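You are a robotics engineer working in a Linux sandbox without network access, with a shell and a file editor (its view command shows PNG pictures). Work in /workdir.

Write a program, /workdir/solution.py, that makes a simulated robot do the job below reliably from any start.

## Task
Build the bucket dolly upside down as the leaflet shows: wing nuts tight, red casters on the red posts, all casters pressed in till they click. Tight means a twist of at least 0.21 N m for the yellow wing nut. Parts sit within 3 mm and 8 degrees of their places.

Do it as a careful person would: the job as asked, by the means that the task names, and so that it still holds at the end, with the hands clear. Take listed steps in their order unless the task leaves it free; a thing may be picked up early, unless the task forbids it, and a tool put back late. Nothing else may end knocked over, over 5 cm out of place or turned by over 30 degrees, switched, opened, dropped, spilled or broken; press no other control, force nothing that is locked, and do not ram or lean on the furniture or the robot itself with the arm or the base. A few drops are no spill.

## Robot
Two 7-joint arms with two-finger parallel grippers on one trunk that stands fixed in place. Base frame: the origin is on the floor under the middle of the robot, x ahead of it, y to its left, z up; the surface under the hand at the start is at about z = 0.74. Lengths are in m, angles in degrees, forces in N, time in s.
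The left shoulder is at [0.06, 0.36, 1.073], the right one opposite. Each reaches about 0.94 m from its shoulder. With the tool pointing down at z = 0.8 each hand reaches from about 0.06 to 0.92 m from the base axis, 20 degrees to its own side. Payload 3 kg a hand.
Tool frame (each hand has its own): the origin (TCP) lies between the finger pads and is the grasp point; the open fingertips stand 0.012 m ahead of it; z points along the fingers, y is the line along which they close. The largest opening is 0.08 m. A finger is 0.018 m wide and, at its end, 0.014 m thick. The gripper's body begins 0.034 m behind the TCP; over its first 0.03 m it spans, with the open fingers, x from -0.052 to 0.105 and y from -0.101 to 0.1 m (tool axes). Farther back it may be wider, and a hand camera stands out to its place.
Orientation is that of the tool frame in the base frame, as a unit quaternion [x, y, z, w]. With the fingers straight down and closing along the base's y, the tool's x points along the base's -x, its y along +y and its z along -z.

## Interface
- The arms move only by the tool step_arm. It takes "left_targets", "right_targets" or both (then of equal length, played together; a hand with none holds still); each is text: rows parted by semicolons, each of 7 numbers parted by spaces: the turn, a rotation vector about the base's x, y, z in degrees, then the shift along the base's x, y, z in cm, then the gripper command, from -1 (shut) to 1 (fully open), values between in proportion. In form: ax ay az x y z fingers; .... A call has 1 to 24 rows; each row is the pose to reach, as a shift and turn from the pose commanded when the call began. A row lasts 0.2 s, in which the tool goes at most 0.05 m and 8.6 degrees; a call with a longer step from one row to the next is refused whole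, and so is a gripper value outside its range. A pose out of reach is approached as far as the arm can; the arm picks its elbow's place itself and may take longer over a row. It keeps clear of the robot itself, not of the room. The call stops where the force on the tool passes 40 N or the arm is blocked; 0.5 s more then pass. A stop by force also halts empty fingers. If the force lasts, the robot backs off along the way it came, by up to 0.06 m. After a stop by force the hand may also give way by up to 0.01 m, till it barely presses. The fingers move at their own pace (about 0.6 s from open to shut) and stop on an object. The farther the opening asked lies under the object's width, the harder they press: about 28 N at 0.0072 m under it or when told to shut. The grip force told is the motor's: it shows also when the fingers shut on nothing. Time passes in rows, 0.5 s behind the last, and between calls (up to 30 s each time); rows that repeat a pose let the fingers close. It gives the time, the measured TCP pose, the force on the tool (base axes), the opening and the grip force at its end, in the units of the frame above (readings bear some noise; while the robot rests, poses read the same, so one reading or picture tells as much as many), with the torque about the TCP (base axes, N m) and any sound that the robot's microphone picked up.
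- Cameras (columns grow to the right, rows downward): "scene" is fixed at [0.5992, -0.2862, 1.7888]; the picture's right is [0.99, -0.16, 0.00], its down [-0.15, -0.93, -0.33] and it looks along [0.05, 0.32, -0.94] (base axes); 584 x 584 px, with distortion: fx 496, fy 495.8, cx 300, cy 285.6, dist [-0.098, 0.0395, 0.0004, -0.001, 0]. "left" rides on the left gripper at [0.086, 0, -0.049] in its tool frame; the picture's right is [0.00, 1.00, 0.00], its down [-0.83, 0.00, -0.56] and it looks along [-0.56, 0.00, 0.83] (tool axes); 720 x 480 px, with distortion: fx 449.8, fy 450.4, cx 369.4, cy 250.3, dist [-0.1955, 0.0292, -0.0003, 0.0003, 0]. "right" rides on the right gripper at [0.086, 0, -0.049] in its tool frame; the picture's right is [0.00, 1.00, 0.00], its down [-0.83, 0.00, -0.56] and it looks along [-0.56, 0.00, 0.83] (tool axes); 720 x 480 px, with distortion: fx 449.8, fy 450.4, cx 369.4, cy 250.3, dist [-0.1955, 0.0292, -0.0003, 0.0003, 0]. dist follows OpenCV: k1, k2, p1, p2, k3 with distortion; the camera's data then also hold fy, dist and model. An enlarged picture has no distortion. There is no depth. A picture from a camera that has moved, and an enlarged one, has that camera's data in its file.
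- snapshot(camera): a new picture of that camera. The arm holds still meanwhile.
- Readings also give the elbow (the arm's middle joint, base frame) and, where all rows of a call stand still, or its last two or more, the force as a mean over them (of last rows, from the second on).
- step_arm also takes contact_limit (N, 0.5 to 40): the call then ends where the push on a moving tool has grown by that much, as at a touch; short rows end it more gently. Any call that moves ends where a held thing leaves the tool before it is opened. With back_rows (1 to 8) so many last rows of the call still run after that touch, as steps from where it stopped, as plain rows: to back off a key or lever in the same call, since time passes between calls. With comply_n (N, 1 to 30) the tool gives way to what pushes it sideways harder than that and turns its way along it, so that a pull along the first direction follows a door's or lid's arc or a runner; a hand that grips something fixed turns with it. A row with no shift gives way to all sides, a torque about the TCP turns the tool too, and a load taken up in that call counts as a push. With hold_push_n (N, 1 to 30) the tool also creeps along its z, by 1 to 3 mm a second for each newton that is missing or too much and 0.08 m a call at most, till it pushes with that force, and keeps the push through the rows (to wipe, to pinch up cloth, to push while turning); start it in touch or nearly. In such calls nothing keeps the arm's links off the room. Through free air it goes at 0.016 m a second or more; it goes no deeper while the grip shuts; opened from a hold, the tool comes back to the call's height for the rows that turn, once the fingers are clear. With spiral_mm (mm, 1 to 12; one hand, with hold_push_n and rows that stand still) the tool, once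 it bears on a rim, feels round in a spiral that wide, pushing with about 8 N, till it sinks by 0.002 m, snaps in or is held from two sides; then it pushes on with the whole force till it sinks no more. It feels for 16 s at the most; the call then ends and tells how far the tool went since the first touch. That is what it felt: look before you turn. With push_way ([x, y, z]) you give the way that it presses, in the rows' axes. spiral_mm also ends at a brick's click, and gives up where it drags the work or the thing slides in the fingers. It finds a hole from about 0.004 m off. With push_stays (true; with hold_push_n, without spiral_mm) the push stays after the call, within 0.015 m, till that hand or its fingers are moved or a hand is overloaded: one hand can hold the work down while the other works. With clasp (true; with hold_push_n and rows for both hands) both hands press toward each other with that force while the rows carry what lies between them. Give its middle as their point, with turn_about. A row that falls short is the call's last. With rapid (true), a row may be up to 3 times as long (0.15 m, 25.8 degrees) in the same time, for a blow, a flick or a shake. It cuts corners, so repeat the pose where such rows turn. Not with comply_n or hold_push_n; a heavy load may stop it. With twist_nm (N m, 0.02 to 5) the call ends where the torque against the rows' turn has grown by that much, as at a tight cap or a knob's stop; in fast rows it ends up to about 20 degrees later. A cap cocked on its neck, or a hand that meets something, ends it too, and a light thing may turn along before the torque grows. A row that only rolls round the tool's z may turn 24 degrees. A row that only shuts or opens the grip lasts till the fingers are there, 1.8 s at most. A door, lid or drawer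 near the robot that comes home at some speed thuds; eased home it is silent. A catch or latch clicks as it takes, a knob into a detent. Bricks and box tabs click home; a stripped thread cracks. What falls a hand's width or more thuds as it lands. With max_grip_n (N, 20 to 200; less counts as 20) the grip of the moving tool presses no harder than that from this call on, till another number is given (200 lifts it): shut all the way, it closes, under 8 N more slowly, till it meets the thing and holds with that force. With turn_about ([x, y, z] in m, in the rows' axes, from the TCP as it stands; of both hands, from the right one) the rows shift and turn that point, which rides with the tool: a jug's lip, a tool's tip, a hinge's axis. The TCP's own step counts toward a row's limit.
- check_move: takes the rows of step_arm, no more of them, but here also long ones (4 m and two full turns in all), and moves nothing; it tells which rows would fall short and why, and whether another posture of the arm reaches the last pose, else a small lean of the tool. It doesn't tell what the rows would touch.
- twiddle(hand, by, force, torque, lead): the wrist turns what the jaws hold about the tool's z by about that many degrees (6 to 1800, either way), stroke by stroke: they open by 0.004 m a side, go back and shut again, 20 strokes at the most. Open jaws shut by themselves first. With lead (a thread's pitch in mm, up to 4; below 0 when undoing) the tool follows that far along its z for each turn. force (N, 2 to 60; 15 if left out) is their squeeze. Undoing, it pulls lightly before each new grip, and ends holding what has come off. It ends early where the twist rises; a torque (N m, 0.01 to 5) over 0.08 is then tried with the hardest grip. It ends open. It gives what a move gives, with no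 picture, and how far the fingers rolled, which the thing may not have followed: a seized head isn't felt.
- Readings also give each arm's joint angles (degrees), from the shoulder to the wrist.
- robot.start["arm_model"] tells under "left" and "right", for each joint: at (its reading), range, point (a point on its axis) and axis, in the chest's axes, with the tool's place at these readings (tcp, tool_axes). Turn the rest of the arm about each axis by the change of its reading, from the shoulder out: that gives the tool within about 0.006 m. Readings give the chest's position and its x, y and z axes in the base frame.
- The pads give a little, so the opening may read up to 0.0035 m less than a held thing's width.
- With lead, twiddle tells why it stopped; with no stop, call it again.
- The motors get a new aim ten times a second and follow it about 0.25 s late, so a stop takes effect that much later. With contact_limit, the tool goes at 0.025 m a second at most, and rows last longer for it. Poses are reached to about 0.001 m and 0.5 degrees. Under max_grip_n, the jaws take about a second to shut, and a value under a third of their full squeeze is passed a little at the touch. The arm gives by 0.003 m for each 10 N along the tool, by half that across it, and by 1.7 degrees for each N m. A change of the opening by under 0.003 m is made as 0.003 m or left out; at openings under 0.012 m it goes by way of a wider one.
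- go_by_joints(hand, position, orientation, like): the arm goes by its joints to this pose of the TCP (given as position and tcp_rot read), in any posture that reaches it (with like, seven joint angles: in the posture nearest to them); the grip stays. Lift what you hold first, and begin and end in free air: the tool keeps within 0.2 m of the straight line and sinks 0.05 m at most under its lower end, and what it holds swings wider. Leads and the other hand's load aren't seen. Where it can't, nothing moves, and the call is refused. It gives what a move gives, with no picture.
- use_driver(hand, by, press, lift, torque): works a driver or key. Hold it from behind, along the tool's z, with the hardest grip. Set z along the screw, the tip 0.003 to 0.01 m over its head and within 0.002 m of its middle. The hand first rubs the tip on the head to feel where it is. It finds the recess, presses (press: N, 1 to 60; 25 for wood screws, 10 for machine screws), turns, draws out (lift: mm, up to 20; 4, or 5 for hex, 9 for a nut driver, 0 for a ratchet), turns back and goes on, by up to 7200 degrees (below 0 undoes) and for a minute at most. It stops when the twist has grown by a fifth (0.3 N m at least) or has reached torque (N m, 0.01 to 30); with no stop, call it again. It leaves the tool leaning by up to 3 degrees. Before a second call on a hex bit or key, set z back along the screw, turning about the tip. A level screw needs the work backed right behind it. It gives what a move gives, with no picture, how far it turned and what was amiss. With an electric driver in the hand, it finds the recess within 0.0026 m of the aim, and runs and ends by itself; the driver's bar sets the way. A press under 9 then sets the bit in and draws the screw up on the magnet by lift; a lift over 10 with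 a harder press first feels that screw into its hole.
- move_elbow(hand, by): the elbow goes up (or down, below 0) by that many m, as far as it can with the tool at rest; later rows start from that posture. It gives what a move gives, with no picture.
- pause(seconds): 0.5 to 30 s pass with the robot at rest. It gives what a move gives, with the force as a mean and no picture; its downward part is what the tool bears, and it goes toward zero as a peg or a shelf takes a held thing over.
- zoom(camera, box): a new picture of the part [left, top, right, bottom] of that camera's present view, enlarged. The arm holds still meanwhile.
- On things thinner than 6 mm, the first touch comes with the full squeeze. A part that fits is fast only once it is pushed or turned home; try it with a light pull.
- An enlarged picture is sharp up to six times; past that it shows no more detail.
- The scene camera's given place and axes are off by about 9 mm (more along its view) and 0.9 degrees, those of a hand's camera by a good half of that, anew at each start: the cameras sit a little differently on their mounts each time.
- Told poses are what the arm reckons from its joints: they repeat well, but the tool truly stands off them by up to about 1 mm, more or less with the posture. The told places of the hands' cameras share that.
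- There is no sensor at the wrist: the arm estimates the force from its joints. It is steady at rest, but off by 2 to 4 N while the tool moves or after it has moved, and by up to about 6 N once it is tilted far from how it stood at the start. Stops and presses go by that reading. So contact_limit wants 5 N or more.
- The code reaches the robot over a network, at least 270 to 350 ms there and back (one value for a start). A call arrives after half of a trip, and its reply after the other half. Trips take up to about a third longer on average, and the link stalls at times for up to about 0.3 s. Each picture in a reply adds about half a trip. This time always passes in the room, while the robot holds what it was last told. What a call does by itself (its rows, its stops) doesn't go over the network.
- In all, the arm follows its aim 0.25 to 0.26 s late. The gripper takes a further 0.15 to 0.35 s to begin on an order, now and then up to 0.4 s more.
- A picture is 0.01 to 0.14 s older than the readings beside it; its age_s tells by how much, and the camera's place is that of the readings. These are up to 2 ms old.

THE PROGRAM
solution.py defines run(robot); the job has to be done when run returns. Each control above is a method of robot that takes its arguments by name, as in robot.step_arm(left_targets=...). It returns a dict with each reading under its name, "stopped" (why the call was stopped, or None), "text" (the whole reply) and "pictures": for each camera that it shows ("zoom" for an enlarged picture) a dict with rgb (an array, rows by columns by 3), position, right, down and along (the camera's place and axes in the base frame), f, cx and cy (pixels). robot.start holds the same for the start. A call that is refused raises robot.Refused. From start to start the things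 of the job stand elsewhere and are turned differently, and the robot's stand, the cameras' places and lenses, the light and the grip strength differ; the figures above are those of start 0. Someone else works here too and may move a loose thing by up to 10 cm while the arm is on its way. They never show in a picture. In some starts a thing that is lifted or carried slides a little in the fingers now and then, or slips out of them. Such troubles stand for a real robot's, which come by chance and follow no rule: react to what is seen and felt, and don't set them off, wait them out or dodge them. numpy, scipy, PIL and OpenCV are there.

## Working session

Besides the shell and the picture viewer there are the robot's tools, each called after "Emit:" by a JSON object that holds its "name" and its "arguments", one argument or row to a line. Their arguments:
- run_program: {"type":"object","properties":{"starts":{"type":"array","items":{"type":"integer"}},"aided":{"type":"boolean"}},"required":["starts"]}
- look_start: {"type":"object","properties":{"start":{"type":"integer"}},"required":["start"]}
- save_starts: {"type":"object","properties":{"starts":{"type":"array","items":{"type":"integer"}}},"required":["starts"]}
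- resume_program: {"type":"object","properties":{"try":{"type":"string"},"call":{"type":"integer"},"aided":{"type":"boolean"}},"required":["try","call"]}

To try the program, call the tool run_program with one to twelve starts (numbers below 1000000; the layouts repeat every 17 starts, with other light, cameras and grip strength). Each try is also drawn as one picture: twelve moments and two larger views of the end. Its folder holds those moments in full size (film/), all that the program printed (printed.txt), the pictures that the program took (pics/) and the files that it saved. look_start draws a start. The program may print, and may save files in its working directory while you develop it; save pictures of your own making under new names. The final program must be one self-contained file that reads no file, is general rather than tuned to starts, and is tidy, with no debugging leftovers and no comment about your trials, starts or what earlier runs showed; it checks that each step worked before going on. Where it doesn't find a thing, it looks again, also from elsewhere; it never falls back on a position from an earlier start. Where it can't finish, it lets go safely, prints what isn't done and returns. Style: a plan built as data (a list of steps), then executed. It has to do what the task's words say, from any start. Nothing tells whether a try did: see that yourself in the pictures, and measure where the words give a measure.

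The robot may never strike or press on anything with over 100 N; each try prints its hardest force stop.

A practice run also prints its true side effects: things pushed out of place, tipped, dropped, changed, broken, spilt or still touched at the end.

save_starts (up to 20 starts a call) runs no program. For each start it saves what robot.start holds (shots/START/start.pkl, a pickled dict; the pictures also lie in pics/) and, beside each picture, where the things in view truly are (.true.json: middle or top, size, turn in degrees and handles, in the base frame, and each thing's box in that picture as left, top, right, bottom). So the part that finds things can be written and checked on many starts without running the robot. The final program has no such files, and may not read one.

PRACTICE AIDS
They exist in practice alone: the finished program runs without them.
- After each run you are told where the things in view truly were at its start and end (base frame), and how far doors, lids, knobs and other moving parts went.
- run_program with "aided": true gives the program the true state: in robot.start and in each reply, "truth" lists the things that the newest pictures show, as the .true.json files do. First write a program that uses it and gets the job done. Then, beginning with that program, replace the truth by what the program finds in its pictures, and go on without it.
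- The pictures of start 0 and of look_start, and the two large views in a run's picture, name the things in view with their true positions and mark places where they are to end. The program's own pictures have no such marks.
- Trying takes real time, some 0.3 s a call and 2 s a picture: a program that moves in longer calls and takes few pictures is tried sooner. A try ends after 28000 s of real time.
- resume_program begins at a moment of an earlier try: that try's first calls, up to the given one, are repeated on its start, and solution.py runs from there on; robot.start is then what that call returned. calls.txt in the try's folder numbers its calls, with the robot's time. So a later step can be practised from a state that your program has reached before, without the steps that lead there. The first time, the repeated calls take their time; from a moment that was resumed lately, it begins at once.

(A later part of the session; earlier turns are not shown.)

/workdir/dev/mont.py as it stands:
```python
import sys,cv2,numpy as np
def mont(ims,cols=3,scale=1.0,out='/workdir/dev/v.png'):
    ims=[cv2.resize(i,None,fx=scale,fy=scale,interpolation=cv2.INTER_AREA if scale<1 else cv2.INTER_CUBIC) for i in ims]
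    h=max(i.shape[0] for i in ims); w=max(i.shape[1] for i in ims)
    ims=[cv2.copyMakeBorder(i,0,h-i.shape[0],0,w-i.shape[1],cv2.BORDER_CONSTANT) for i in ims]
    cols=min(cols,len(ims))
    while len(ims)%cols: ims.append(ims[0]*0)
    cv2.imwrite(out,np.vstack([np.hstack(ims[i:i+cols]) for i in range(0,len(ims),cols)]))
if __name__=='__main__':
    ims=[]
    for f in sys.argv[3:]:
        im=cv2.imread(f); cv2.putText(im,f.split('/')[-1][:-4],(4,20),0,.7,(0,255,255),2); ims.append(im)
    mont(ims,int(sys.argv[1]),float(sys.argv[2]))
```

```bash
cd /workdir; cat src/a_geom.py src/b_shape.py src/c_parts.py
```

```text
"""Builds the bucket dolly: brace, wing nuts, caster sockets and casters on the upturned base."""
import itertools
from collections import namedtuple

import cv2
import numpy as np
from scipy import ndimage
from scipy.spatial.transform import Rotation

MM = 1e-3
X, Y, Z = np.eye(3)


# ---------------------------------------------------------------- poses (4 x 4 matrices)

def pose(rotation=None, position=(0, 0, 0)):
    out = np.eye(4)
    if rotation is not None:
        out[:3, :3] = rotation
    out[:3, 3] = position
    return out


def turn(axis, degrees):
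    return Rotation.from_rotvec(np.asarray(axis, float) * degrees, degrees=True).as_matrix()


def spin(axis, degrees):
    return pose(turn(axis, degrees))


def shift(x=0.0, y=0.0, z=0.0):
    return pose(None, (x, y, z))


def inverse(p):
    return pose(p[:3, :3].T, -p[:3, :3].T @ p[:3, 3])


def apply(p, points):
    return np.asarray(points) @ p[:3, :3].T + p[:3, 3]


def small_motion(six):
    """The pose for a rotation vector (radians) followed by a shift."""
    return pose(Rotation.from_rotvec(six[:3]).as_matrix(), six[3:])


def six_of(p):
    return np.r_[Rotation.from_matrix(p[:3, :3]).as_rotvec(), p[:3, 3]]


def unit(v):
    v = np.asarray(v, float)
    return v / np.maximum(np.linalg.norm(v, axis=-1, keepdims=True), 1e-12)


def length(v):
    return float(np.linalg.norm(v))


def angle_between(a, b):
    return float(np.degrees(np.arccos(np.clip(unit(a) @ unit(b), -1, 1))))


def turn_between(a, b):
    """Degrees from one pose's orientation to another's."""
    return float(np.degrees(np.arccos(np.clip((np.sum(a[:3, :3] * b[:3, :3]) - 1) / 2, -1, 1))))


def aligning(a, b):
    """The smallest rotation that takes direction a to direction b."""
    axis = np.cross(a, b)
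    if length(axis) < 1e-9:
        axis = np.cross(a, X if abs(a[0]) < 0.9 else Y)
    return turn(unit(axis), angle_between(a, b))


def heading(v):
    return float(np.degrees(np.arctan2(v[1], v[0])))


def toward(degrees):
    return turn(Z, degrees)[:, 0]


def wrapped(degrees, period=360.0):
    return (degrees + period / 2) % period - period / 2


def blend(a, b, share):
    rotation = Rotation.from_matrix(b[:3, :3] @ a[:3, :3].T).as_rotvec() * share
    return pose(Rotation.from_rotvec(rotation).as_matrix() @ a[:3, :3], a[:3, 3] + share * (b[:3, 3] - a[:3, 3]))


# ---------------------------------------------------------------- shapes made of convex solids

COLOURS = ("grey", "white", "red", "blue", "yellow", "teal")


class Solid:
    """A convex solid, given as a stack of polygons in mm. A bore only lends its rims as edges."""

    def __init__(self, rings, colour, at=None, bore=False):
        rings = np.asarray(rings, float) * MM
        self.rings = rings if at is None else apply(at, rings)
        self.colour, self.bore = COLOURS.index(colour), bore
        v = self.rings
        onward = np.roll(v, -1, axis=1) - v
        self.sides = unit(np.cross(onward[:-1] + onward[1:], v[1:] - v[:-1]))
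        self.axis = unit(np.cross(onward[0, 0], onward[0, 1]))
        self.normals = np.vstack([self.sides.reshape(-1, 3), -self.axis, self.axis])
        self.offsets = np.sum(self.normals * np.vstack([v[:-1].reshape(-1, 3), v[0, 0], v[-1, 0]]), axis=1)

    def edges(self):
        """Both ends of each edge and the normals of the two faces that meet there."""
        v, cap = self.rings, np.tile(self.axis, (1, self.rings.shape[1], 1))
        if self.bore:
            return [a.reshape(-1, 3) for a in (v[-1], np.roll(v[-1], -1, axis=0), cap, cap)]
        faces = np.vstack([-cap, self.sides, cap])
        around = v, np.roll(v, -1, axis=1), faces[:-1], faces[1:]
        upward = v[:-1], v[1:], self.sides, np.roll(self.sides, 1, axis=1)
        return [np.vstack([a.reshape(-1, 3), b.reshape(-1, 3)]) for a, b in zip(around, upward)]


def lathe(profile, colour, at=None, sides=28, bore=False):
    """A turned solid from (radius, height) pairs, bottom first."""
    a = np.arange(sides) * 2 * np.pi / sides
    swell = 2 / (1 + np.cos(np.pi / sides))
    return Solid([np.c_[swell * r * np.cos(a), swell * r * np.sin(a), np.full(sides, h)] for r, h in profile],
                 colour, at, bore)


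def bore(radius, height, colour, at=None):
    return lathe([(radius, height - 1), (radius, height)], colour, at, bore=True)


def prism(polygon, low, high, colour, at=None):
    """A counterclockwise polygon drawn out along z."""
    return Solid([[(x, y, h) for x, y in polygon] for h in (low, high)], colour, at)


def block(xs, ys, zs, colour, at=None):
    return prism([(xs[0], ys[0]), (xs[1], ys[0]), (xs[1], ys[1]), (xs[0], ys[1])], *zs, colour, at)


class Shape:
    """A union of convex solids, with points strewn along its edges."""

    def __init__(self, solids, spacing):
        self.solids = [s for s in solids if not s.bore]
        self.normals = np.vstack([s.normals for s in self.solids])
        self.offsets = np.concatenate([s.offsets for s in self.solids])
        self.firsts = np.cumsum([0] + [len(s.offsets) for s in self.solids[:-1]])
        self.corners = np.vstack([s.rings.reshape(-1, 3) for s in self.solids])
        self.middle = (self.corners.min(axis=0) + self.corners.max(axis=0)) / 2
        self.radius = np.linalg.norm(self.corners - self.middle, axis=1).max()
        per_solid = [s.edges() for s in solids]
        a, b, left, right = (np.vstack(column) for column in zip(*per_solid))
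        owner = np.concatenate([np.full(len(e[0]), i) for i, e in enumerate(per_solid)])
        counts = np.maximum(1, np.round(np.linalg.norm(b - a, axis=1) / (spacing * MM))).astype(int)
        edge = np.repeat(np.arange(len(a)), counts)
        share = np.concatenate([(np.arange(n) + 0.5) / n for n in counts])
        points = a[edge] + share[:, None] * (b - a)[edge]
        rim = np.array([s.bore for s in solids])[owner[edge]]
        sharp = np.sum(left[edge] * right[edge], axis=1) < 0.85
        across, out = 0.3 * MM * unit(left - right)[edge], 0.3 * MM * unit(left + right)[edge]
        flush = sharp & ((self.depth(points + across) > 0) | (self.depth(points - across) > 0))
        keep = rim | ~((flush & (self.depth(points + out) < 0)) | (self.depth(points) > 0.1 * MM))
        self.edge, self.share = edge[keep], share[keep]
        self.points, self.rim, self.sharp = points[keep], rim[keep], sharp[keep]
        self.along, self.left, self.right = unit(b - a)[self.edge], left[self.edge], right[self.edge]
        self.colour = np.array([s.colour for s in solids])[owner[self.edge]]

    def depth(self, points):
        """How far each point lies inside the shape (below zero: outside)."""
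        return np.minimum.reduceat(self.offsets - points @ self.normals.T, self.firsts, axis=1).max(axis=1)

    def hides(self, points, eye, swell=-0.15 * MM):
        """Whether the shape lies between each point and the eye."""
        room = self.offsets + swell - points @ self.normals.T
        rate = (eye - points) @ self.normals.T
        t = room / np.where(np.abs(rate) < 1e-12, 1e-12, rate)
        enter = np.maximum.reduceat(np.where(rate <= -1e-12, t, 0.0), self.firsts, axis=1)
        leave = np.minimum.reduceat(np.where(rate > -1e-12, t, 1.0), self.firsts, axis=1)
        return (np.minimum(leave, 1.0) > np.maximum(enter, 0.0)).any(axis=1)

    def seen_edges(self, eye):
        """The edge points in sight, and for outline points the direction that leads off the shape."""
        look = eye - self.points
        left, right = np.sum(self.left * look, axis=1) > 0, np.sum(self.right * look, axis=1) > 0
        index = np.flatnonzero((left != right) | (left & (self.sharp | self.rim)))
        lift = np.where(self.rim[index], 1.5 * MM, 0.0)[:, None] * self.left[index]
        index = index[~self.hides(self.points[index] + lift, eye)]
        return index, (left != right)[index, None] * unit(self.left[index] + self.right[index])


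# ---------------------------------------------------------------- the kit (sizes in mm; z is each part's axis)

DECK = 36 * MM
POST_TOP = 66 * MM
STUD_TOP = 54.7 * MM
BRACE_ARM = 5.6 * MM
SOCKET_BODY = 25 * MM
SOCKET_HEIGHT = 32 * MM
STEM = 27 * MM
WHEEL = np.array([13, 0, 36.2]) * MM
POSTS = [shift(*135 * MM * toward(90 + 72 * k)) for k in range(5)]
POST_COLOURS = ("blue", "blue", "red", "red", "blue")
STUDS = [shift(*58 * MM * toward(90 + 120 * k)) for k in range(3)]
PEGS = [shift(x * MM, y * MM) for x, y in ((-130, 50), (-130, 0), (-130, -50), (-80, 50), (-80, 0))]
CUPS = [shift(64 * MM * k, 8 * MM) for k in range(-2, 3)]


def base_shape():
    solids = [lathe([(116.4, 0), (116.4, 35.8)], "blue", sides=60)]
    for k, (at, colour) in enumerate(zip(POSTS, POST_COLOURS)):
        solids += [lathe([(16.8, 35.8), (16.8, 66)], colour, at, 24), bore(9.5, 64.9, colour, at),
                   lathe([(18.9, 28.6), (18.9, 35.8)], "blue", at, 20),
                   block((108, 135), (-18.9, 18.9), (28.6, 35.8), "blue", spin(Z, 90 + 72 * k))]
    solids += [lathe([(2.4, 35.8), (2.4, 54), (1.8, 54.6)], "grey", at, 12) for at in STUDS]
    return Shape(solids, 3)


def brace_shape():
    solids = [lathe([(18, 0), (18, 21), (16, 23)], "grey")]
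    for k, at in enumerate(STUDS):
        solids += [block((8, 58), (-7.7, 7.7), (0, 5.6), "grey", spin(Z, 90 + 120 * k)),
                   lathe([(11.6, 0), (11.6, 5.6)], "grey", at, 24), bore(3.7, 5.6, "grey", at)]
    return Shape(solids, 2)


def nut_shape():
    wing = [(6.5, 1.7), (10.9, 1.7), (15, 8.7), (15, 18.3), (9, 18.3), (6.5, 12.3)]
    solids = [lathe([(8, 0), (8, 12.2)], "yellow"), bore(3.35, 12.3, "yellow")]
    return Shape(solids + [prism(wing, -1.95, 1.95, "yellow", spin(Z, a) @ spin(X, 90)) for a in (0, 180)], 1)


def socket_shape():
    return Shape([lathe([(8.3, 0), (9, 0.8), (9, 25)], "white"), lathe([(13, 25), (13, 31.8)], "white"),
                  bore(5.5, 30.9, "white")], 1.3)


def caster_shape(colour):
    axle = shift(*WHEEL) @ spin(X, 90)
    plate = [(-12.8, 8.2), (15, 8.2), (21, 37.1), (17.1, 42.9), (8.9, 42.9), (5.2, 37.1)]
    return Shape([lathe([(3.6, -27), (5, -25.5), (5, 0)], "grey", sides=14), lathe([(16, 0), (16, 8.2)], "grey"),
                  lathe([(21, -10), (25, -6), (25, 6), (21, 10)], colour, axle, 32),
                  lathe([(3.6, -15), (3.6, 15)], "grey", axle, 10),
                  prism(plate, 11.6, 14, "grey", spin(X, 90)), prism(plate, -14, -11.6, "grey", spin(X, 90))], 2)


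def tray_shape(long, wide, colour, fittings):
    walls = [block((-a, a), (b - 3, b), (0, 16), colour, spin(Z, angle))
             for angle, (a, b) in zip((0, 90, 180, 270), 2 * [(long / 2, wide / 2), (wide / 2, long / 2)])]
    return Shape([block((3 - long / 2, long / 2 - 3), (3 - wide / 2, wide / 2 - 3), (0, 4), colour)] + walls + fittings, 4)


def socket_tray_shape():
    return tray_shape(320, 170, "grey", [lathe([(4, 4), (4, 16)], "grey", at, 12) for at in PEGS])


def caster_tray_shape():
    return tray_shape(330, 100, "teal", [solid for at in CUPS for solid in
                                         (lathe([(11, 4), (11, 34)], "teal", at, 20), bore(5.7, 34, "teal", at))])


SHAPES = {"base": base_shape(), "socket tray": socket_tray_shape(), "caster tray": caster_tray_shape(),
          "brace": brace_shape(), "nut": nut_shape(), "socket": socket_shape(),
          "red caster": caster_shape("red"), "grey caster": caster_shape("grey")}
```

```bash
cd /workdir; cat src/d_view.py src/e_fit.py
```

```text
# ---------------------------------------------------------------- pictures

def soft(value, width):
    return np.clip(0.5 + value / (2 * width), 0, 1)


class View:
    """One picture with its camera. The mount is the camera's true place within its told one."""

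    def __init__(self, picture, camera):
        self.camera = camera
        axes = Rotation.from_matrix(np.array([picture[k] for k in ("right", "down", "along")]).T).as_matrix()
        self.told = pose(axes, picture["position"])
        self.f = np.array([picture["f"], picture.get("fy", picture["f"])])
        self.centre = np.array([picture["cx"], picture["cy"]]) - 0.5
        self.dist = np.array(picture.get("dist", np.zeros(5)), float)
        self.rgb = np.asarray(picture["rgb"])
        self.size = np.array(self.rgb.shape[1::-1])
        self.smooth = cv2.GaussianBlur(self.rgb.astype(np.float32), (0, 0), 0.8)
        self.blockers = []
        self._colours = None

    @property
    def place(self):
        return self.told @ self.camera.mount

    @property
    def eye(self):
        return self.place[:3, 3]

    def pixels_of_local(self, q):
        xy = q[..., :2] / np.maximum(q[..., 2:], 1e-3)
        x, y = xy[..., 0], xy[..., 1]
        r2 = np.minimum(x * x + y * y, 2.0)
        k1, k2, p1, p2, k3 = self.dist
        gain = 1 + r2 * (k1 + r2 * (k2 + r2 * k3))
        bent = np.stack([x * gain + 2 * p1 * x * y + p2 * (r2 + 2 * x * x),
                         y * gain + p1 * (r2 + 2 * y * y) + 2 * p2 * x * y], axis=-1)
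        return bent * self.f + self.centre

    def pixels(self, points):
        return self.pixels_of_local(apply(inverse(self.place), points))

    def rays(self, pixels):
        matrix = np.array([[self.f[0], 0, self.centre[0]], [0, self.f[1], self.centre[1]], [0, 0, 1]])
        xy = cv2.undistortPointsIter(np.asarray(pixels, float).reshape(-1, 1, 2), matrix, self.dist, None, None,
                                     (cv2.TERM_CRITERIA_COUNT, 30, 0)).reshape(-1, 2)
        return unit(np.c_[xy, np.ones(len(xy))]) @ self.place[:3, :3].T

    def on_level(self, pixels, height):
        rays = self.rays(pixels)
        return self.eye + rays * ((height - self.eye[2]) / np.minimum(rays[:, 2], -1e-3))[:, None]

    def inside(self, pixels, border=2):
        return np.all((pixels >= border) & (pixels <= self.size - 1 - border), axis=-1)

    def pixel_size(self, point):
        return length(point - self.eye) / self.f[0]

    @property
    def colours(self):
        """For each pixel, how much it looks like each of COLOURS (0 to 1)."""
        if self._colours is None:
            r, g, b = np.log(self.smooth * self.camera.balance.astype(np.float32) + 10).transpose(2, 0, 1)
            warm, cool = r - g, b - g
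            neutral = soft(0.15 - np.abs(warm), 0.05) * soft(cool + 0.2, 0.06) * soft(0.2 - cool, 0.05)
            maps = dict(grey=neutral, white=neutral,
                        red=soft(warm - 0.52, 0.1) * soft(cool + 0.4, 0.1),
                        blue=soft(cool - 0.27, 0.08) * soft(-warm - 0.02, 0.1),
                        yellow=soft(-cool - 0.72, 0.12) * soft(0.42 - warm, 0.08),
                        teal=soft(-warm - 0.3, 0.1) * soft(0.18 - cool, 0.06))
            self._colours = np.dstack([maps[name] for name in COLOURS])
        return self._colours


def sample(image, pixels):
    """Bilinear values of an image at a (rows, columns, 2) array of pixels."""
    pixels = np.asarray(pixels, np.float32)
    return cv2.remap(image, pixels[..., 0], pixels[..., 1], cv2.INTER_LINEAR, borderMode=cv2.BORDER_REPLICATE)


def nearest(image, pixels):
    u = np.clip(np.rint(pixels[..., 0]), 0, image.shape[1] - 1).astype(int)
    v = np.clip(np.rint(pixels[..., 1]), 0, image.shape[0] - 1).astype(int)
    return image[v, u]


# ---------------------------------------------------------------- fitting shapes to the edges in pictures

Edges = namedtuple("Edges", "view index normal found weight in_frame")


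def find_edges(view, shape, at, reach):
    """Looks across each visible edge of the shape, within reach (m), for its match in the picture."""
    index, outward = shape.seen_edges(apply(inverse(at), view.eye))
    points = apply(at, shape.points[index])
    pixels = view.pixels(points)
    keep = view.inside(pixels, 3)
    in_frame = keep.sum()
    for blocker, place in view.blockers:
        if keep.any():
            keep[keep] = ~blocker.hides(apply(inverse(place), points[keep]), apply(inverse(place), view.eye), 1.5 * MM)
    if keep.sum() < 8:
        return None
    index, outward, points, pixels = index[keep], outward[keep], points[keep], pixels[keep]
    step = view.pixels(points + 0.2 * MM * shape.along[index] @ at[:3, :3].T) - pixels
    along = unit(step)
    normal = np.c_[along[:, 1], -along[:, 0]]
    off = np.sum((view.pixels(points + 0.2 * MM * outward @ at[:3, :3].T) - pixels) * normal, axis=1)
    normal[off < 0] *= -1
    size = view.pixel_size(points.mean(axis=0))
    span = float(np.clip(reach / size, 1.6, 40))
    offsets = np.arange(-int(span) - 3, int(span) + 4)
    line = pixels[:, None] + offsets[None, :, None] * normal[:, None]
    profile = sum(sample(view.smooth, line + k * along[:, None]) for k in (-1.5, 0, 1.5)) / 3
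    change = np.linalg.norm(profile[:, 2:] - profile[:, :-2], axis=2)
    strength = change / (0.5 * profile[:, 1:-1].mean(axis=2) + 60)
    peak = (change[:, 1:-1] >= change[:, :-2]) & (change[:, 1:-1] > change[:, 2:])
    middle = offsets[2:-2]
    own = nearest(view.colours, line[:, :-4])[np.arange(len(index)), :, shape.colour[index]]
    fitting = np.where(outward.any(axis=1)[:, None], 0.35 + 0.65 * own, 1.0)
    merit = peak * np.sqrt(strength[:, 1:-1]) * fitting * np.exp(-0.5 * (middle / (0.7 * span)) ** 2)
    row, best = np.arange(len(index)), merit.argmax(axis=1)
    before, top, after = (change[row, best + k] for k in range(3))
    fine = np.clip(0.5 * (before - after) / np.minimum(before - 2 * top + after, -1e-6), -0.5, 0.5)
    weight = peak[row, best] * np.clip((strength[row, best + 1] - 0.03) / 0.12, 0, 1) * fitting[row, best]
    foreshortening = np.clip(np.linalg.norm(step, axis=1) * size / (0.2 * MM), 0, 1)
    return Edges(view, index, normal, pixels + (middle[best] + fine)[:, None] * normal,
                 np.c_[weight * foreshortening, foreshortening], in_frame)


def edge_misses(edges, points, at):
    """Pixels from each model edge to its match, and their slopes for moves of the thing and of the camera."""
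    view = edges.view
    to_camera = inverse(view.place) @ at
    local = apply(to_camera, points)
    pixels = view.pixels_of_local(local)
    slope = np.stack([np.sum((view.pixels_of_local(local + 1e-5 * axis) - pixels) * edges.normal, axis=1)
                      for axis in np.eye(3)], axis=1) / 1e-5
    own = slope @ to_camera[:3, :3]
    return (np.sum((edges.found - pixels) * edges.normal, axis=1),
            np.c_[np.cross(points, own), own], -np.c_[np.cross(local, slope), slope])


def spread(turn_degrees, shift_mm):
    """How far a pose may be off, about and along each axis."""
    return np.r_[np.radians(turn_degrees) * np.ones(3), np.asarray(shift_mm) * MM * np.ones(3)]


UPRIGHT = spread((0.02, 0.02, 60), 50)
FIXED = spread(0.005, 0.01)
ARM_ERROR = spread(0.06, 0.3)
MOUNT_ERROR = spread(0.8, 8)


def fit(shape, at, views, reaches, doubt, axes=None, calibrate=None):
    """Moves the shape onto the edges in the views; with calibrate, that camera's mount is fitted too.

    The doubt holds for the shape's middle, in the given axes (else the base frame's)."""
    frame = expected = pose(axes, apply(at, shape.middle))
    within = inverse(frame) @ at
    points = apply(within, shape.points)
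    prior = np.r_[doubt, MOUNT_ERROR] ** -2.0
    for reach in reaches:
        matches = [e for e in (find_edges(v, shape, frame @ within, reach * MM) for v in views) if e is not None]
        for _ in range(3):
            normal = np.diag(prior)
            pull = -prior * np.r_[six_of(inverse(expected) @ frame), six_of(calibrate.mount if calibrate else pose())]
            for edges in matches:
                miss, by_thing, by_camera = edge_misses(edges, points[edges.index], frame)
                scale = max(0.8, 0.35 * reach * MM / edges.view.pixel_size(frame[:3, 3]))
                weight = edges.weight[:, 0] / (1 + (miss / scale) ** 2) ** 2 / (2 * scale) ** 2
                slopes = np.c_[by_thing, by_camera * (edges.view.camera is calibrate), by_camera]
                h, g = slopes.T @ (slopes * weight[:, None]), slopes.T @ (weight * miss)
                gain = h[:12, 12:] @ np.linalg.inv(h[12:, 12:] + np.diag(edges.view.camera.shake ** -2.0))
                normal += h[:12, :12] - gain @ h[12:, :12]
                pull += g[:12] - gain @ g[12:]
            step = np.linalg.solve(normal, pull)
            frame = frame @ small_motion(step[:6])
            if calibrate:
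                calibrate.mount = calibrate.mount @ small_motion(step[6:])
    return frame @ within


def match_quality(shape, at, views, tolerance=0.6):
    """The share of the shape's visible edges that the pictures show within the tolerance (mm)."""
    met = seen = 0.0
    for view in views:
        size = view.pixel_size(at[:3, 3])
        limit = max(0.9, tolerance * MM / size)
        edges = find_edges(view, shape, at, 2 * limit * size)
        if edges is not None:
            miss = edge_misses(edges, shape.points[edges.index], at)[0]
            met += np.sum(np.minimum(2 * edges.weight[:, 0], edges.weight[:, 1]) * np.exp(-0.5 * (miss / limit) ** 2))
            seen += max(edges.weight[:, 1].sum(), 0.4 * edges.in_frame)
    return met / seen if seen > 15 else 0.0
```

```bash
cd /workdir; cat src/g_arm.py dev/common.py dev/collect.py
```

```text
# ---------------------------------------------------------------- the arms

class Trouble(Exception):
    """Something went wrong that another attempt may mend."""


DOWN = np.diag([-1.0, 1.0, -1.0])
CAMERA_IN_TOOL = pose(np.array([Y, unit([-0.8273, 0, -0.5619]), unit([-0.5619, 0, 0.8273])]).T, (0.086, 0, -0.0488))
UPPER_ARM, FOREARM, FOREARM_KINK, WRIST_OFFSET, WRIST_TO_TOOL = 0.3266, 0.3928, np.radians(12.1), 0.088, 0.207
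TWIST_MIDDLE, TWIST_RANGE = -45.0, 158.0
WIDEST = 0.08
ROW_SHIFT, ROW_TURN, ROW_ROLL, MOST_ROWS = 0.045, 8.0, 22.6, 21

Posture = namedtuple("Posture", "wrist slack bend twist")


def pointing(yaw, lean=(0.0, 0.0)):
    """The tool turned by yaw about the vertical, then leant by so many degrees toward x and y."""
    return turn((lean[1], -lean[0], 0), 1) @ turn(Z, yaw) @ DOWN


def yaw_and_lean(tool):
    z = tool[:3, 2]
    return heading(aligning(z, -Z) @ -tool[:3, 0]), unit(z[:2]) * angle_between(z, -Z)


def straight(start, goal, stride=ROW_SHIFT):
    """Poses a row apart that lead from start to goal."""
    count = int(np.ceil(max(length(goal[:3, 3] - start[:3, 3]) / stride, turn_between(start, goal) / ROW_TURN, 1)))
    return [blend(start, goal, (k + 1) / count) for k in range(count)]


def through(poses):
    return [p for a, b in zip(poses, poses[1:]) for p in straight(a, b)]


class Camera:
    def __init__(self, name, shake):
        self.name, self.shake = name, shake
        self.mount = np.eye(4)
        self.balance = np.ones(3)
        self.calibrated = False

    def take(self, robot, box=None):
        if box is None:
            return View(robot.snapshot(camera=self.name)["pictures"][self.name], self)
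        return View(robot.zoom(camera=self.name, box=[int(v) for v in box])["pictures"]["zoom"], self)


class Arm:
    def __init__(self, robot, name):
        self.robot, self.name = robot, name
        self.side = 1 if name == "left" else -1
        self.shoulder = np.array([0.06, 0.36 * self.side, 1.073])
        self.parking = pose(pointing(50 * self.side), (0.3, 0.65 * self.side, 1.08))
        self.camera = Camera(name, ARM_ERROR)
        self.snaps = 0
        self.note(robot.start)
        self.opening = WIDEST

    def note(self, reply):
        self.pose = pose(Rotation.from_quat(reply[self.name + "_tcp_rot"]).as_matrix(), reply[self.name + "_position"])
        self.force = np.array(reply[self.name + "_ft_force"])
        self.width = reply[self.name + "_width"]
        self.joints = np.array(reply[self.name + "_joint angles"])
        self.snaps += any(sound in str(reply.get("heard", "")) for sound in ("snap", "click"))

    def posture(self, tools):
        """With the elbow up: the wrist's place, the reach to spare, and the wrist's bend and twist."""
        x, z = tools[..., :3, 0], tools[..., :3, 2]
        flange = tools[..., :3, 3] - WRIST_TO_TOOL * z
        forearm = unit(flange - self.shoulder)
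        for _ in range(5):
            ahead = unit(forearm - np.sum(forearm * z, axis=-1, keepdims=True) * z)
            wrist = flange - WRIST_OFFSET * ahead
            span = np.linalg.norm(wrist - self.shoulder, axis=-1, keepdims=True)
            along = (wrist - self.shoulder) / span
            cosine = (FOREARM ** 2 + span ** 2 - UPPER_ARM ** 2) / (2 * FOREARM * span)
            dip = np.arccos(np.clip(cosine, -1, 1)) + FOREARM_KINK
            forearm = np.cos(dip) * along - np.sin(dip) * unit(Z - along[..., 2:] * along)
        bend = np.degrees(np.arcsin(np.clip(np.sum(forearm * ahead, axis=-1), -1, 1)))
        outward = np.sum(ahead * unit((flange - self.shoulder) * (1, 1, 0)), axis=-1)
        twist = self.side * np.degrees(np.arctan2(np.sum(np.cross(ahead, x) * z, axis=-1), -np.sum(ahead * x, axis=-1)))
        return Posture(wrist, UPPER_ARM + FOREARM - span[..., 0], np.where(outward > -0.2, bend, -bend),
                       wrapped(twist - TWIST_MIDDLE))

    def reaches(self, tools, spare=0.0):
        posture = self.posture(tools)
        return ((posture.slack > (3 + spare) * MM) & (posture.bend > 10 + spare)
                & (np.abs(posture.twist) < TWIST_RANGE - 2 * spare))

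    @staticmethod
    def rows_text(steps):
        return "; ".join(" ".join(f"{v:.4f}" for v in (*rotation, *(100 * np.asarray(move)), 2 * opening / WIDEST - 1))
                         for rotation, move, opening in steps)

    def steps_to(self, poses):
        return [(Rotation.from_matrix(p[:3, :3] @ self.pose[:3, :3].T).as_rotvec(degrees=True),
                 p[:3, 3] - self.pose[:3, 3], self.opening) for p in poses]

    def play(self, steps, **options):
        """Runs rows of (turn, shift, opening); tells whether a limit that was asked for ended them."""
        reply = self.robot.step_arm(**{self.name + "_targets": self.rows_text(steps)}, **options)
        self.note(reply)
        self.opening = steps[-1][2]
        stopped = reply["stopped"] or ""
        if "out of reach" in reply["text"]:
            raise Trouble(f"the {self.name} arm fell short")
        if stopped and "asked" not in stopped:
            raise Trouble(stopped)
        return bool(stopped)

    def follow(self, poses):
        """Goes along the poses through free air, and makes sure that it got there."""
        calls = int(np.ceil(len(poses) / MOST_ROWS))
        for part in np.array_split(np.array(poses), calls):
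            self.play(self.steps_to(part))
            if length(self.pose[:3, 3] - part[-1][:3, 3]) > 0.012:
                raise Trouble(f"the {self.name} hand was held up")

    def go(self, goal):
        self.follow(straight(self.pose, goal))

    def rise(self, height):
        self.go(shift(z=height) @ self.pose)

    def feel(self, goal, limit=8.0):
        """Goes to the goal until it meets something; tells how far short it stayed."""
        for _ in range(4):
            before = length(goal[:3, 3] - self.pose[:3, 3])
            if not self.play(self.steps_to(straight(self.pose, goal, 0.005)), contact_limit=limit):
                return 0.0
            left = length(goal[:3, 3] - self.pose[:3, 3])
            if left < 1.2 * MM or before - left < 1.5 * MM:
                break
        return left

    def grip(self, opening):
        self.play([(np.zeros(3), np.zeros(3), float(np.clip(opening, 0, WIDEST)))])

    def look(self, box=None):
        view = self.camera.take(self.robot, box)
        self.pose = view.told @ inverse(CAMERA_IN_TOOL)
        return view

    def facing(self, point, distance, yaw, lean=(0.0, 0.0)):
        """The tool pose at which the hand's camera looks at the point from that far."""
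        rotation = pointing(yaw, lean)
        return pose(rotation, point - rotation @ (distance * CAMERA_IN_TOOL[:3, 2] + CAMERA_IN_TOOL[:3, 3]))

    def swings(self, start, goal):
        """Ways from start to goal for which the arm's joints suffice: direct or drawn in, either way round."""
        (yaw, lean), (last_yaw, last_lean) = yaw_and_lean(start), yaw_and_lean(goal)
        short = wrapped(last_yaw - yaw)
        for swing, drawn_in in itertools.product((short, short - np.copysign(360, short)), (0, 0.06, 0.15)):
            way = goal[:3, 3] - start[:3, 3]
            count = int(np.ceil(max((length(way) + 2 * drawn_in) / ROW_SHIFT,
                                    np.hypot(swing, length(last_lean - lean)) / ROW_TURN, 1)))
            poses = []
            for share in np.linspace(0, 1, count + 1):
                at, bulge = start[:3, 3] + share * way, np.sin(np.pi * share)
                at = at + drawn_in * bulge * unit((self.shoulder - at) * (1, 1, 0))
                leaning = (lean + share * (last_lean - lean)) * (1 - bulge * min(drawn_in / 0.1, 1))
                poses.append(pose(pointing(yaw + share * swing, leaning), at))
            if count == 1 or self.reaches(np.array(poses[1:-1])).all():
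                yield np.array(poses)
import pickle,glob,os,sys,time
for _f in sorted(glob.glob('/workdir/src/[a-h]_*.py')): exec(compile(open(_f).read(),_f,'exec'))
from mont import mont
class Cam0:
    def __init__(s): s.mount=np.eye(4); s.balance=np.ones(3); s.shake=ARM_ERROR
def loadview(path,cam):
    p=pickle.load(open(path+'.pkl','rb')); p['rgb']=cv2.imread(path+'.png')[:,:,::-1].copy()
    v=View(p,cam); v.meta=p; v.name=path.split('/')[-1]; return v
def overlay(v,items,scale=2,crop=True,found=None):
    im=cv2.resize(v.rgb[:,:,::-1],None,fx=scale,fy=scale,interpolation=cv2.INTER_CUBIC); allp=[]
    for sh,at in items:
        i,o=sh.seen_edges(apply(inverse(at),v.eye)); P=apply(at,sh.points[i])
        px=(v.pixels(P)+.5)*scale-.5; ok=v.inside(px/scale)
        allp.append(px[ok])
        for p in px[ok]: cv2.circle(im,(int(p[0]*16),int(p[1]*16)),12,(0,255,0),-1,cv2.LINE_AA,4)
    if crop and sum(len(a) for a in allp):
        a=np.vstack(allp); lo=np.maximum(a.min(0)-25,0).astype(int); hi=(a.max(0)+25).astype(int); im=im[lo[1]:hi[1],lo[0]:hi[0]]
    return np.ascontiguousarray(im)
def fitsize(im,w=580,h=440):
    s=min(w/im.shape[1],h/im.shape[0]); return cv2.resize(im,None,fx=s,fy=s,interpolation=cv2.INTER_AREA if s<1 else cv2.INTER_CUBIC)
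np.set_printoptions(precision=4,suppress=True,linewidth=200)
def basepose(t): return pose(turn(Z,t['yaw']),[*t['centre'][:2],.74])@shift(0,-.0128,0)
CAL=[12,12,10,8,6,5,4,4,3,3,2,2,1.5,1.5]
def dataset(d):
    class D: pass
    D.cams={k:Camera(k,ARM_ERROR) for k in 'lrs'}
    D.v={os.path.basename(f)[:-4]:None for f in glob.glob(d+'/*.pkl')}
    for n in D.v: D.v[n]=loadview(d+'/'+n,D.cams[n[0] if n[1] in 'bt' and n[0] in 'lr' else 's'])
    D.truth=D.v['full'].meta['truth']; return D
def desc(T): return f"{(T[:3,3]*1000).round(1)} yaw {heading(T[:3,0]):.2f}"

import pickle,time
def save(v,name,**k):
    p=dict(position=v.told[:3,3],right=v.told[:3,0],down=v.told[:3,1],along=v.told[:3,2],f=v.f[0],fy=v.f[1],cx=v.centre[0]+.5,cy=v.centre[1]+.5,dist=v.dist,**k)
    cv2.imwrite(name+'.png',v.rgb[:,:,::-1]); pickle.dump(p,open(name+'.pkl','wb'))
def swing(a,goal):
    for path in a.swings(a.pose,goal): return a.follow(path[1:])
    raise Trouble('no way')
def view(a,point,dist,twist,lean,name):
    for pull in np.arange(0,.25,.02):
        p=point+pull*unit((a.shoulder-point)*(1,1,0)); az=heading(p-a.shoulder)
        T=a.facing(p,dist,az+twist,turn(Z,az)[:2,:2]@np.array(lean))
        if a.reaches(T,4) and T[0,3]<.77: break
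    swing(a,T); save(a.look(),name,joints=a.joints,width=a.width,model=tuple(a.posture(a.pose)))
def run(robot):
    L,R=Arm(robot,'left'),Arm(robot,'right'); S=Camera('scene',spread(.3,3))
    for a in(L,R): swing(a,a.parking)
    r=robot.snapshot(camera='scene'); truth=r['truth']; v=View(r['pictures']['scene'],S); save(v,'full',truth=truth)
    b=np.array([t for t in truth if 'dolly' in t['name']][0]['centre'])
    for n,c in(('tl',[.75,b[1]+.27,.75]),('tm',[.73,b[1],.75]),('tr',[.75,b[1]-.27,.75])):
        px=v.pixels(np.array(c)+.26*np.array([toward(a) for a in range(0,360,30)])); side=min(580,np.ptp(px,axis=0).max()); lo=np.clip((px.min(0)+px.max(0)-side)/2,0,583-side)
        save(S.take(robot,[*lo.astype(int),*(lo.astype(int)+int(side))]),n)
    for a in(L,R):
        s=a.side
        for i,(tw,ln) in enumerate([(s*80,(0,0)),(0,(0,-25*s)),(-s*60,(10,10*s)),(-s*130,(0,0))]): view(a,b+[0,0,.02],.3,tw,ln,f'{a.name[0]}b{i}')
        for i,(x,tw) in enumerate([(.66,-s*60),(.8,s*30)]): view(a,np.array([x,b[1]+s*.27,.76]),.27,tw,(0,0),f'{a.name[0]}t{i}')
        swing(a,a.parking)
```

View /workdir/start0/pics/000_scene.png

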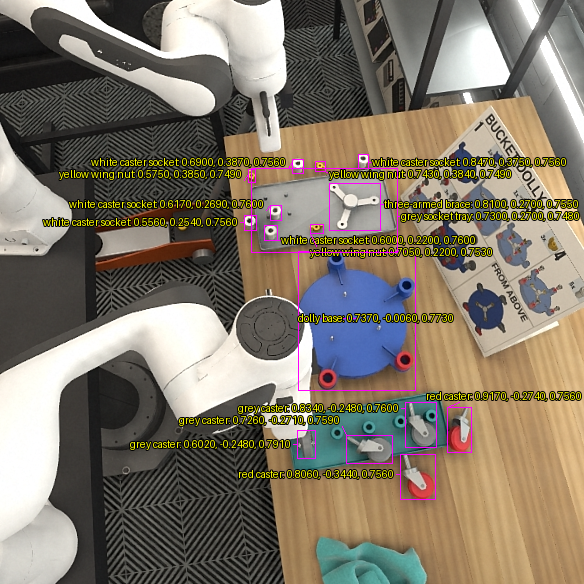

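```bash
cd /workdir; cat dev/mont.py; cat dev/t6.py; cat dev/mini2.py; python dev/mont.py 3 0.9 runs/014_start2/{tl,tm,tr}.png runs/014_start8/{tl,tm,tr}.png; ls shots/0 shots/0/pics; cat shots/0/pics/*scene.true.json | head -c 3500
```

```text
import sys,cv2,numpy as np
def mont(ims,cols=3,scale=1.0,out='/workdir/dev/v.png'):
    ims=[cv2.resize(i,None,fx=scale,fy=scale,interpolation=cv2.INTER_AREA if scale<1 else cv2.INTER_CUBIC) for i in ims]
    h=max(i.shape[0] for i in ims); w=max(i.shape[1] for i in ims)
    ims=[cv2.copyMakeBorder(i,0,h-i.shape[0],0,w-i.shape[1],cv2.BORDER_CONSTANT) for i in ims]
    cols=min(cols,len(ims))
    while len(ims)%cols: ims.append(ims[0]*0)
    cv2.imwrite(out,np.vstack([np.hstack(ims[i:i+cols]) for i in range(0,len(ims),cols)]))
if __name__=='__main__':
    ims=[]
    for f in sys.argv[3:]:
        im=cv2.imread(f); cv2.putText(im,f.split('/')[-1][:-4],(4,20),0,.7,(0,255,255),2); ims.append(im)
    mont(ims,int(sys.argv[1]),float(sys.argv[2]))
from common import *
out={}
for s in (2,5,7,8,10,14):
    D=dataset(f'/workdir/runs/014_start{s}'); B0=basepose([t for t in D.truth if 'dolly' in t['name']][0]); S=SHAPES['base']; print(s,desc(B0))
    for h in 'lr':
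        vs=[D.v[f'{h}b{i}'] for i in range(4)]; t=time.time()
        B=fit(S,B0,vs,CAL,UPRIGHT,calibrate=D.cams[h]); print('  ',h,desc(B),six_of(D.cams[h].mount),[round(float(match_quality(S,B,[v])),2) for v in vs],round(time.time()-t,1))
    fit(S,B,[D.v['tm']],[25,20,15]+CAL,FIXED,calibrate=D.cams['s']); print('   s',six_of(D.cams['s'].mount),match_quality(S,B,[D.v['tm']]))
    out[s]=dict(B=B,**{k:c.mount for k,c in D.cams.items()})
    print('   ',[(t['name'],t['size'],t['centre'],t['yaw']) for t in D.truth if 'tray' in t['name']])
pickle.dump(out,open('/workdir/dev/cal014.pkl','wb'))
for n in ['lb0','lb1','lb2','lb3','rb0','rb1','rb2','rb3']: m=D.v[n].meta; print(n,m['joints'],np.round(m['model'][2],0),np.round(m['model'][3]-45,0))

import time,pickle
def log(*a): open('log.txt','a').write(' '.join(str(x) for x in a)+'\n')
np.set_printoptions(precision=4,suppress=True,linewidth=200)
def tool(yaw=0,pitch=0,roll=0):
    return turn(Z,yaw)@turn(Y,-pitch)@turn(X,roll)@np.diag([-1.,1,-1])
CAM=pose(np.array([[0,1,0],[-.8269,0,-.5623],[-.5623,0,.8269]]).T,[.086,0,-.049])
class Cam0:
    def __init__(s): s.mount=np.eye(4); s.balance=np.ones(3); s.shake=ARM_ERROR
class H:
    def __init__(s,robot,h,st):
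        s.r=robot; s.h=h; s.st=st; s.cam=Cam0(); s.g=1.0 if st[h+'_gripper_force']<5 else -1.0
        if s.g>0: s.g=min(1,st[h+'_width']/.04-1)
    def call(s,name,**k):
        t=time.time(); r=getattr(s.r,name)(**k); s.st.update(r); s.rep=r; s.dt=time.time()-t; s.st['n']=s.st.get('n',0)+1
        if name not in('zoom','snapshot','check_move'):
            L=s.st; h=s.h
            extra=[l for l in r['text'].split('\n') if not l.startswith(('left_','right_','chest','time_s','left joints','right joints'))]
            kk={a:b for a,b in k.items() if 'targets' not in a and a!='hand'}
            log(f"#{L['n']} {h[0]} {name[:5]}{kk} t={L['time_s']} real={s.dt:.0f} p={L[h+'_position']} F={L[h+'_ft_force']} Tz={L[h+'_ft_torque'][2]} w={L[h+'_width']} g={L[h+'_gripper_force']} {r['stopped'] or ''} {extra or ''}")
        if 'out of reach' in r['text']: raise RuntimeError('short')
        return r
    @property
    def pose(s): return pose(Rotation.from_quat(s.st[s.h+'_tcp_rot']).as_matrix(),s.st[s.h+'_position'])
    def rows(s,rows,**k):
        return s.call('step_arm',**{s.h+'_targets':';'.join(' '.join(f'{v:.4f}' for v in r) for r in rows)},**k)
    def move(s,T,g=None,step=.045,**k):
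        T0=s.pose
        if g is not None: s.g=g
        rv=Rotation.from_matrix(T[:3,:3]@T0[:3,:3].T).as_rotvec(degrees=True); d=T[:3,3]-T0[:3,3]
        return s.rel(d,rv,step,**k)
    def rel(s,d,rv=np.zeros(3),step=.045,**k):
        d=np.array(d,float); rv=np.array(rv,float)
        n=int(max(1,np.ceil(length(d)/step),np.ceil(length(rv)/8.3))); done=0
        while done<n:
            m=min(24,n-done); r=s.rows([[*(rv*i/n),*(d*100*i/n),s.g] for i in range(1,m+1)],**k); done+=m
            if r['stopped']: break
        return r
    def hold(s,n,**k): return s.rows([[0,0,0,0,0,0,s.g]]*n,**k)
    def grip(s,g,**k): s.g=g; return s.hold(1,**k)
    def aim(s,tgt,dist,yaw,pitch):
        R=tool(yaw,pitch); return s.move(pose(R,np.array(tgt)-dist*(R@CAM[:3,2])-R@CAM[:3,3]))
    def look(s,name,box=None):
        r=s.call('zoom',camera=s.h,box=box) if box else s.call('snapshot',camera=s.h)
        p=dict(r['pictures']['zoom' if box else s.h]); v=View(p,s.cam); v.tool=s.pose
        p.update(pose=s.pose,truth=r.get('truth'),hand=s.h,width=s.st[s.h+'_width'],mount=s.cam.mount)
        cv2.imwrite(name+'.png',p.pop('rgb')[:,:,::-1]); pickle.dump(p,open(name+'.pkl','wb')); return v
    def scene(s,name,tgt,half=50):
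        c=s.st['scene0']; u,v=View(c,Cam0()).pixels(np.array(tgt))
        r=s.call('zoom',camera='scene',box=[int(np.clip(x,0,584)) for x in(u-half,v-half,u+half,v+half)]); cv2.imwrite(name+'.png',r['pictures']['zoom']['rgb'][:,:,::-1])
def things(st,name): return [t for t in st['truth'] if name in t['name']]
def tr(st,name,near=None):
    T=things(st,name)
    if near is not None: T=sorted(T,key=lambda t:length(np.array(t['centre'])[:2]-np.array(near)[:2]))[:1]
    log('   truth',[(t['name'],t['centre'],t['yaw'],t['tilt'],t['foot_top_z']) for t in T]); return T
def basepose(t): return pose(turn(Z,t['yaw']),[*t['centre'][:2],.74])@shift(0,-.0128,0)
def desc(T): return f"{(T[:3,3]*1000).round(2)} yaw {heading(T[:3,0]):.2f} zaxis {T[:3,2].round(3)}"
def setup(robot):
    st=dict(robot.start); st['scene0']=robot.start['pictures'].get('scene') or robot.snapshot(camera='scene')['pictures']['scene']
    return st,H(robot,'left',st),H(robot,'right',st)
shots/0:
pics
start.pkl

shots/0/pics:
000_left.json
000_left.png
000_left.true.json
000_right.json
000_right.png
000_right.true.json
000_scene.json
000_scene.png
000_scene.true.json
{"time_s": 0.0, "things": [{"name": "dolly base", "centre": [0.737, -0.006, 0.773], "size": [0.295, 0.281, 0.066], "yaw": 3.0, "tilt": 0, "foot_top_z": [0.74, 0.806], "box": [298, 251, 415, 390]}, {"name": "three-armed brace", "centre": [0.81, 0.27, 0.755], "size": [0.124, 0.111, 0.023], "yaw": -90.0, "tilt": 0, "foot_top_z": [0.744, 0.767], "box": [329, 183, 380, 230]}, {"name": "white caster socket", "centre": [0.847, 0.375, 0.756], "size": [0.026, 0.026, 0.032], "yaw": -90.0, "tilt": 0, "foot_top_z": [0.74, 0.772], "box": [358, 154, 368, 168]}, {"name": "white caster socket", "centre": [0.69, 0.387, 0.756], "size": [0.026, 0.026, 0.032], "yaw": 63.0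, "tilt": 0, "foot_top_z": [0.74, 0.772], "box": [292, 159, 303, 173]}, {"name": "white caster socket", "centre": [0.6, 0.22, 0.76], "size": [0.026, 0.026, 0.032], "yaw": -90.0, "tilt": 0, "foot_top_z": [0.744, 0.776], "box": [264, 225, 277, 240]}, {"name": "white caster socket", "centre": [0.617, 0.269, 0.76], "size": [0.026, 0.026, 0.032], "yaw": 17.0, "tilt": 0, "foot_top_z": [0.744, 0.776], "box": [270, 205, 281, 220]}, {"name": "white caster socket", "centre": [0.556, 0.254, 0.756], "size": [0.026, 0.026, 0.032], "yaw": 74.0, "tilt": 0, "foot_top_z": [0.74, 0.772], "box": [244, 215, 256, 230]}, {"name": "yellow wing nut", "centre": [0.575, 0.385, 0.749], "size": [0.03, 0.016, 0.019], "yaw": -83.0, "tilt": 0, "foot_top_z": [0.74, 0.759], "box": [248, 169, 255, 182]}, {"name": "yellow wing nut", "centre": [0.743, 0.384, 0.749], "size": [0.03, 0.016, 0.019], "yaw": 135.0, "tilt": 0, "foot_top_z": [0.74, 0.759], "box": [315, 161, 325, 171]}, {"name": "yellow wing nut", "centre": [0.705, 0.22, 0.753], "size": [0.03, 0.016, 0.019], "yaw": 0.0, "tilt": 0, "foot_top_z": [0.744, 0.763], "box": [310, 224, 323, 233]}, {"name": "grey caster", "centre": [0.602, -0.248, 0.791], "size": [0.054, 0.031, 0.088], "yaw": -90.0, "tilt": 0, "foot_top_z": [0.747, 0.835], "box": [297, 430, 315, 458]}, {"name": "red caster", "centre": [0.806, -0.344, 0.756], "size": [0.054, 0.031, 0.088], "yaw": 5.0, "tilt": 90, "foot_top_z": [0.74, 0.771], "box": [400, 454, 435, 499]}, {"name": "grey caster", "centre": [0.726, -0.271, 0.759], "size": [0.054, 0.031, 0.088], "yaw": 46.0, "tilt": 85, "foot_top_z": [0.735, 0.783], "box": [346, 435, 392, 463]}, {"name": "grey caster", "centre": [0.834, -0.248, 0.76], "size": [0.054, 0.031, 0.088], "yaw": 0.0, "tilt": 90, "foot_top_z": [0.744, 0.775], "box": [405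, 402, 436, 447]}, {"name": "red caster", "centre": [0.917, -0.274, 0.756], "size": [0.054, 0.031, 0.088], "yaw": -45.0, "tilt": 81, "foot_top_z": [0.724, 0.787], "box": [447, 407, 471, 452]}, {"name": "grey socket tray", "centre": [0.73, 0.27, 0.748], "size": [0.17, 0.32, 0.016], "yaw": -90.0, "tilt": 0, "foot_top_z": [0.74, 0.756], "box": [251, 168, 397, 252]}]}
```

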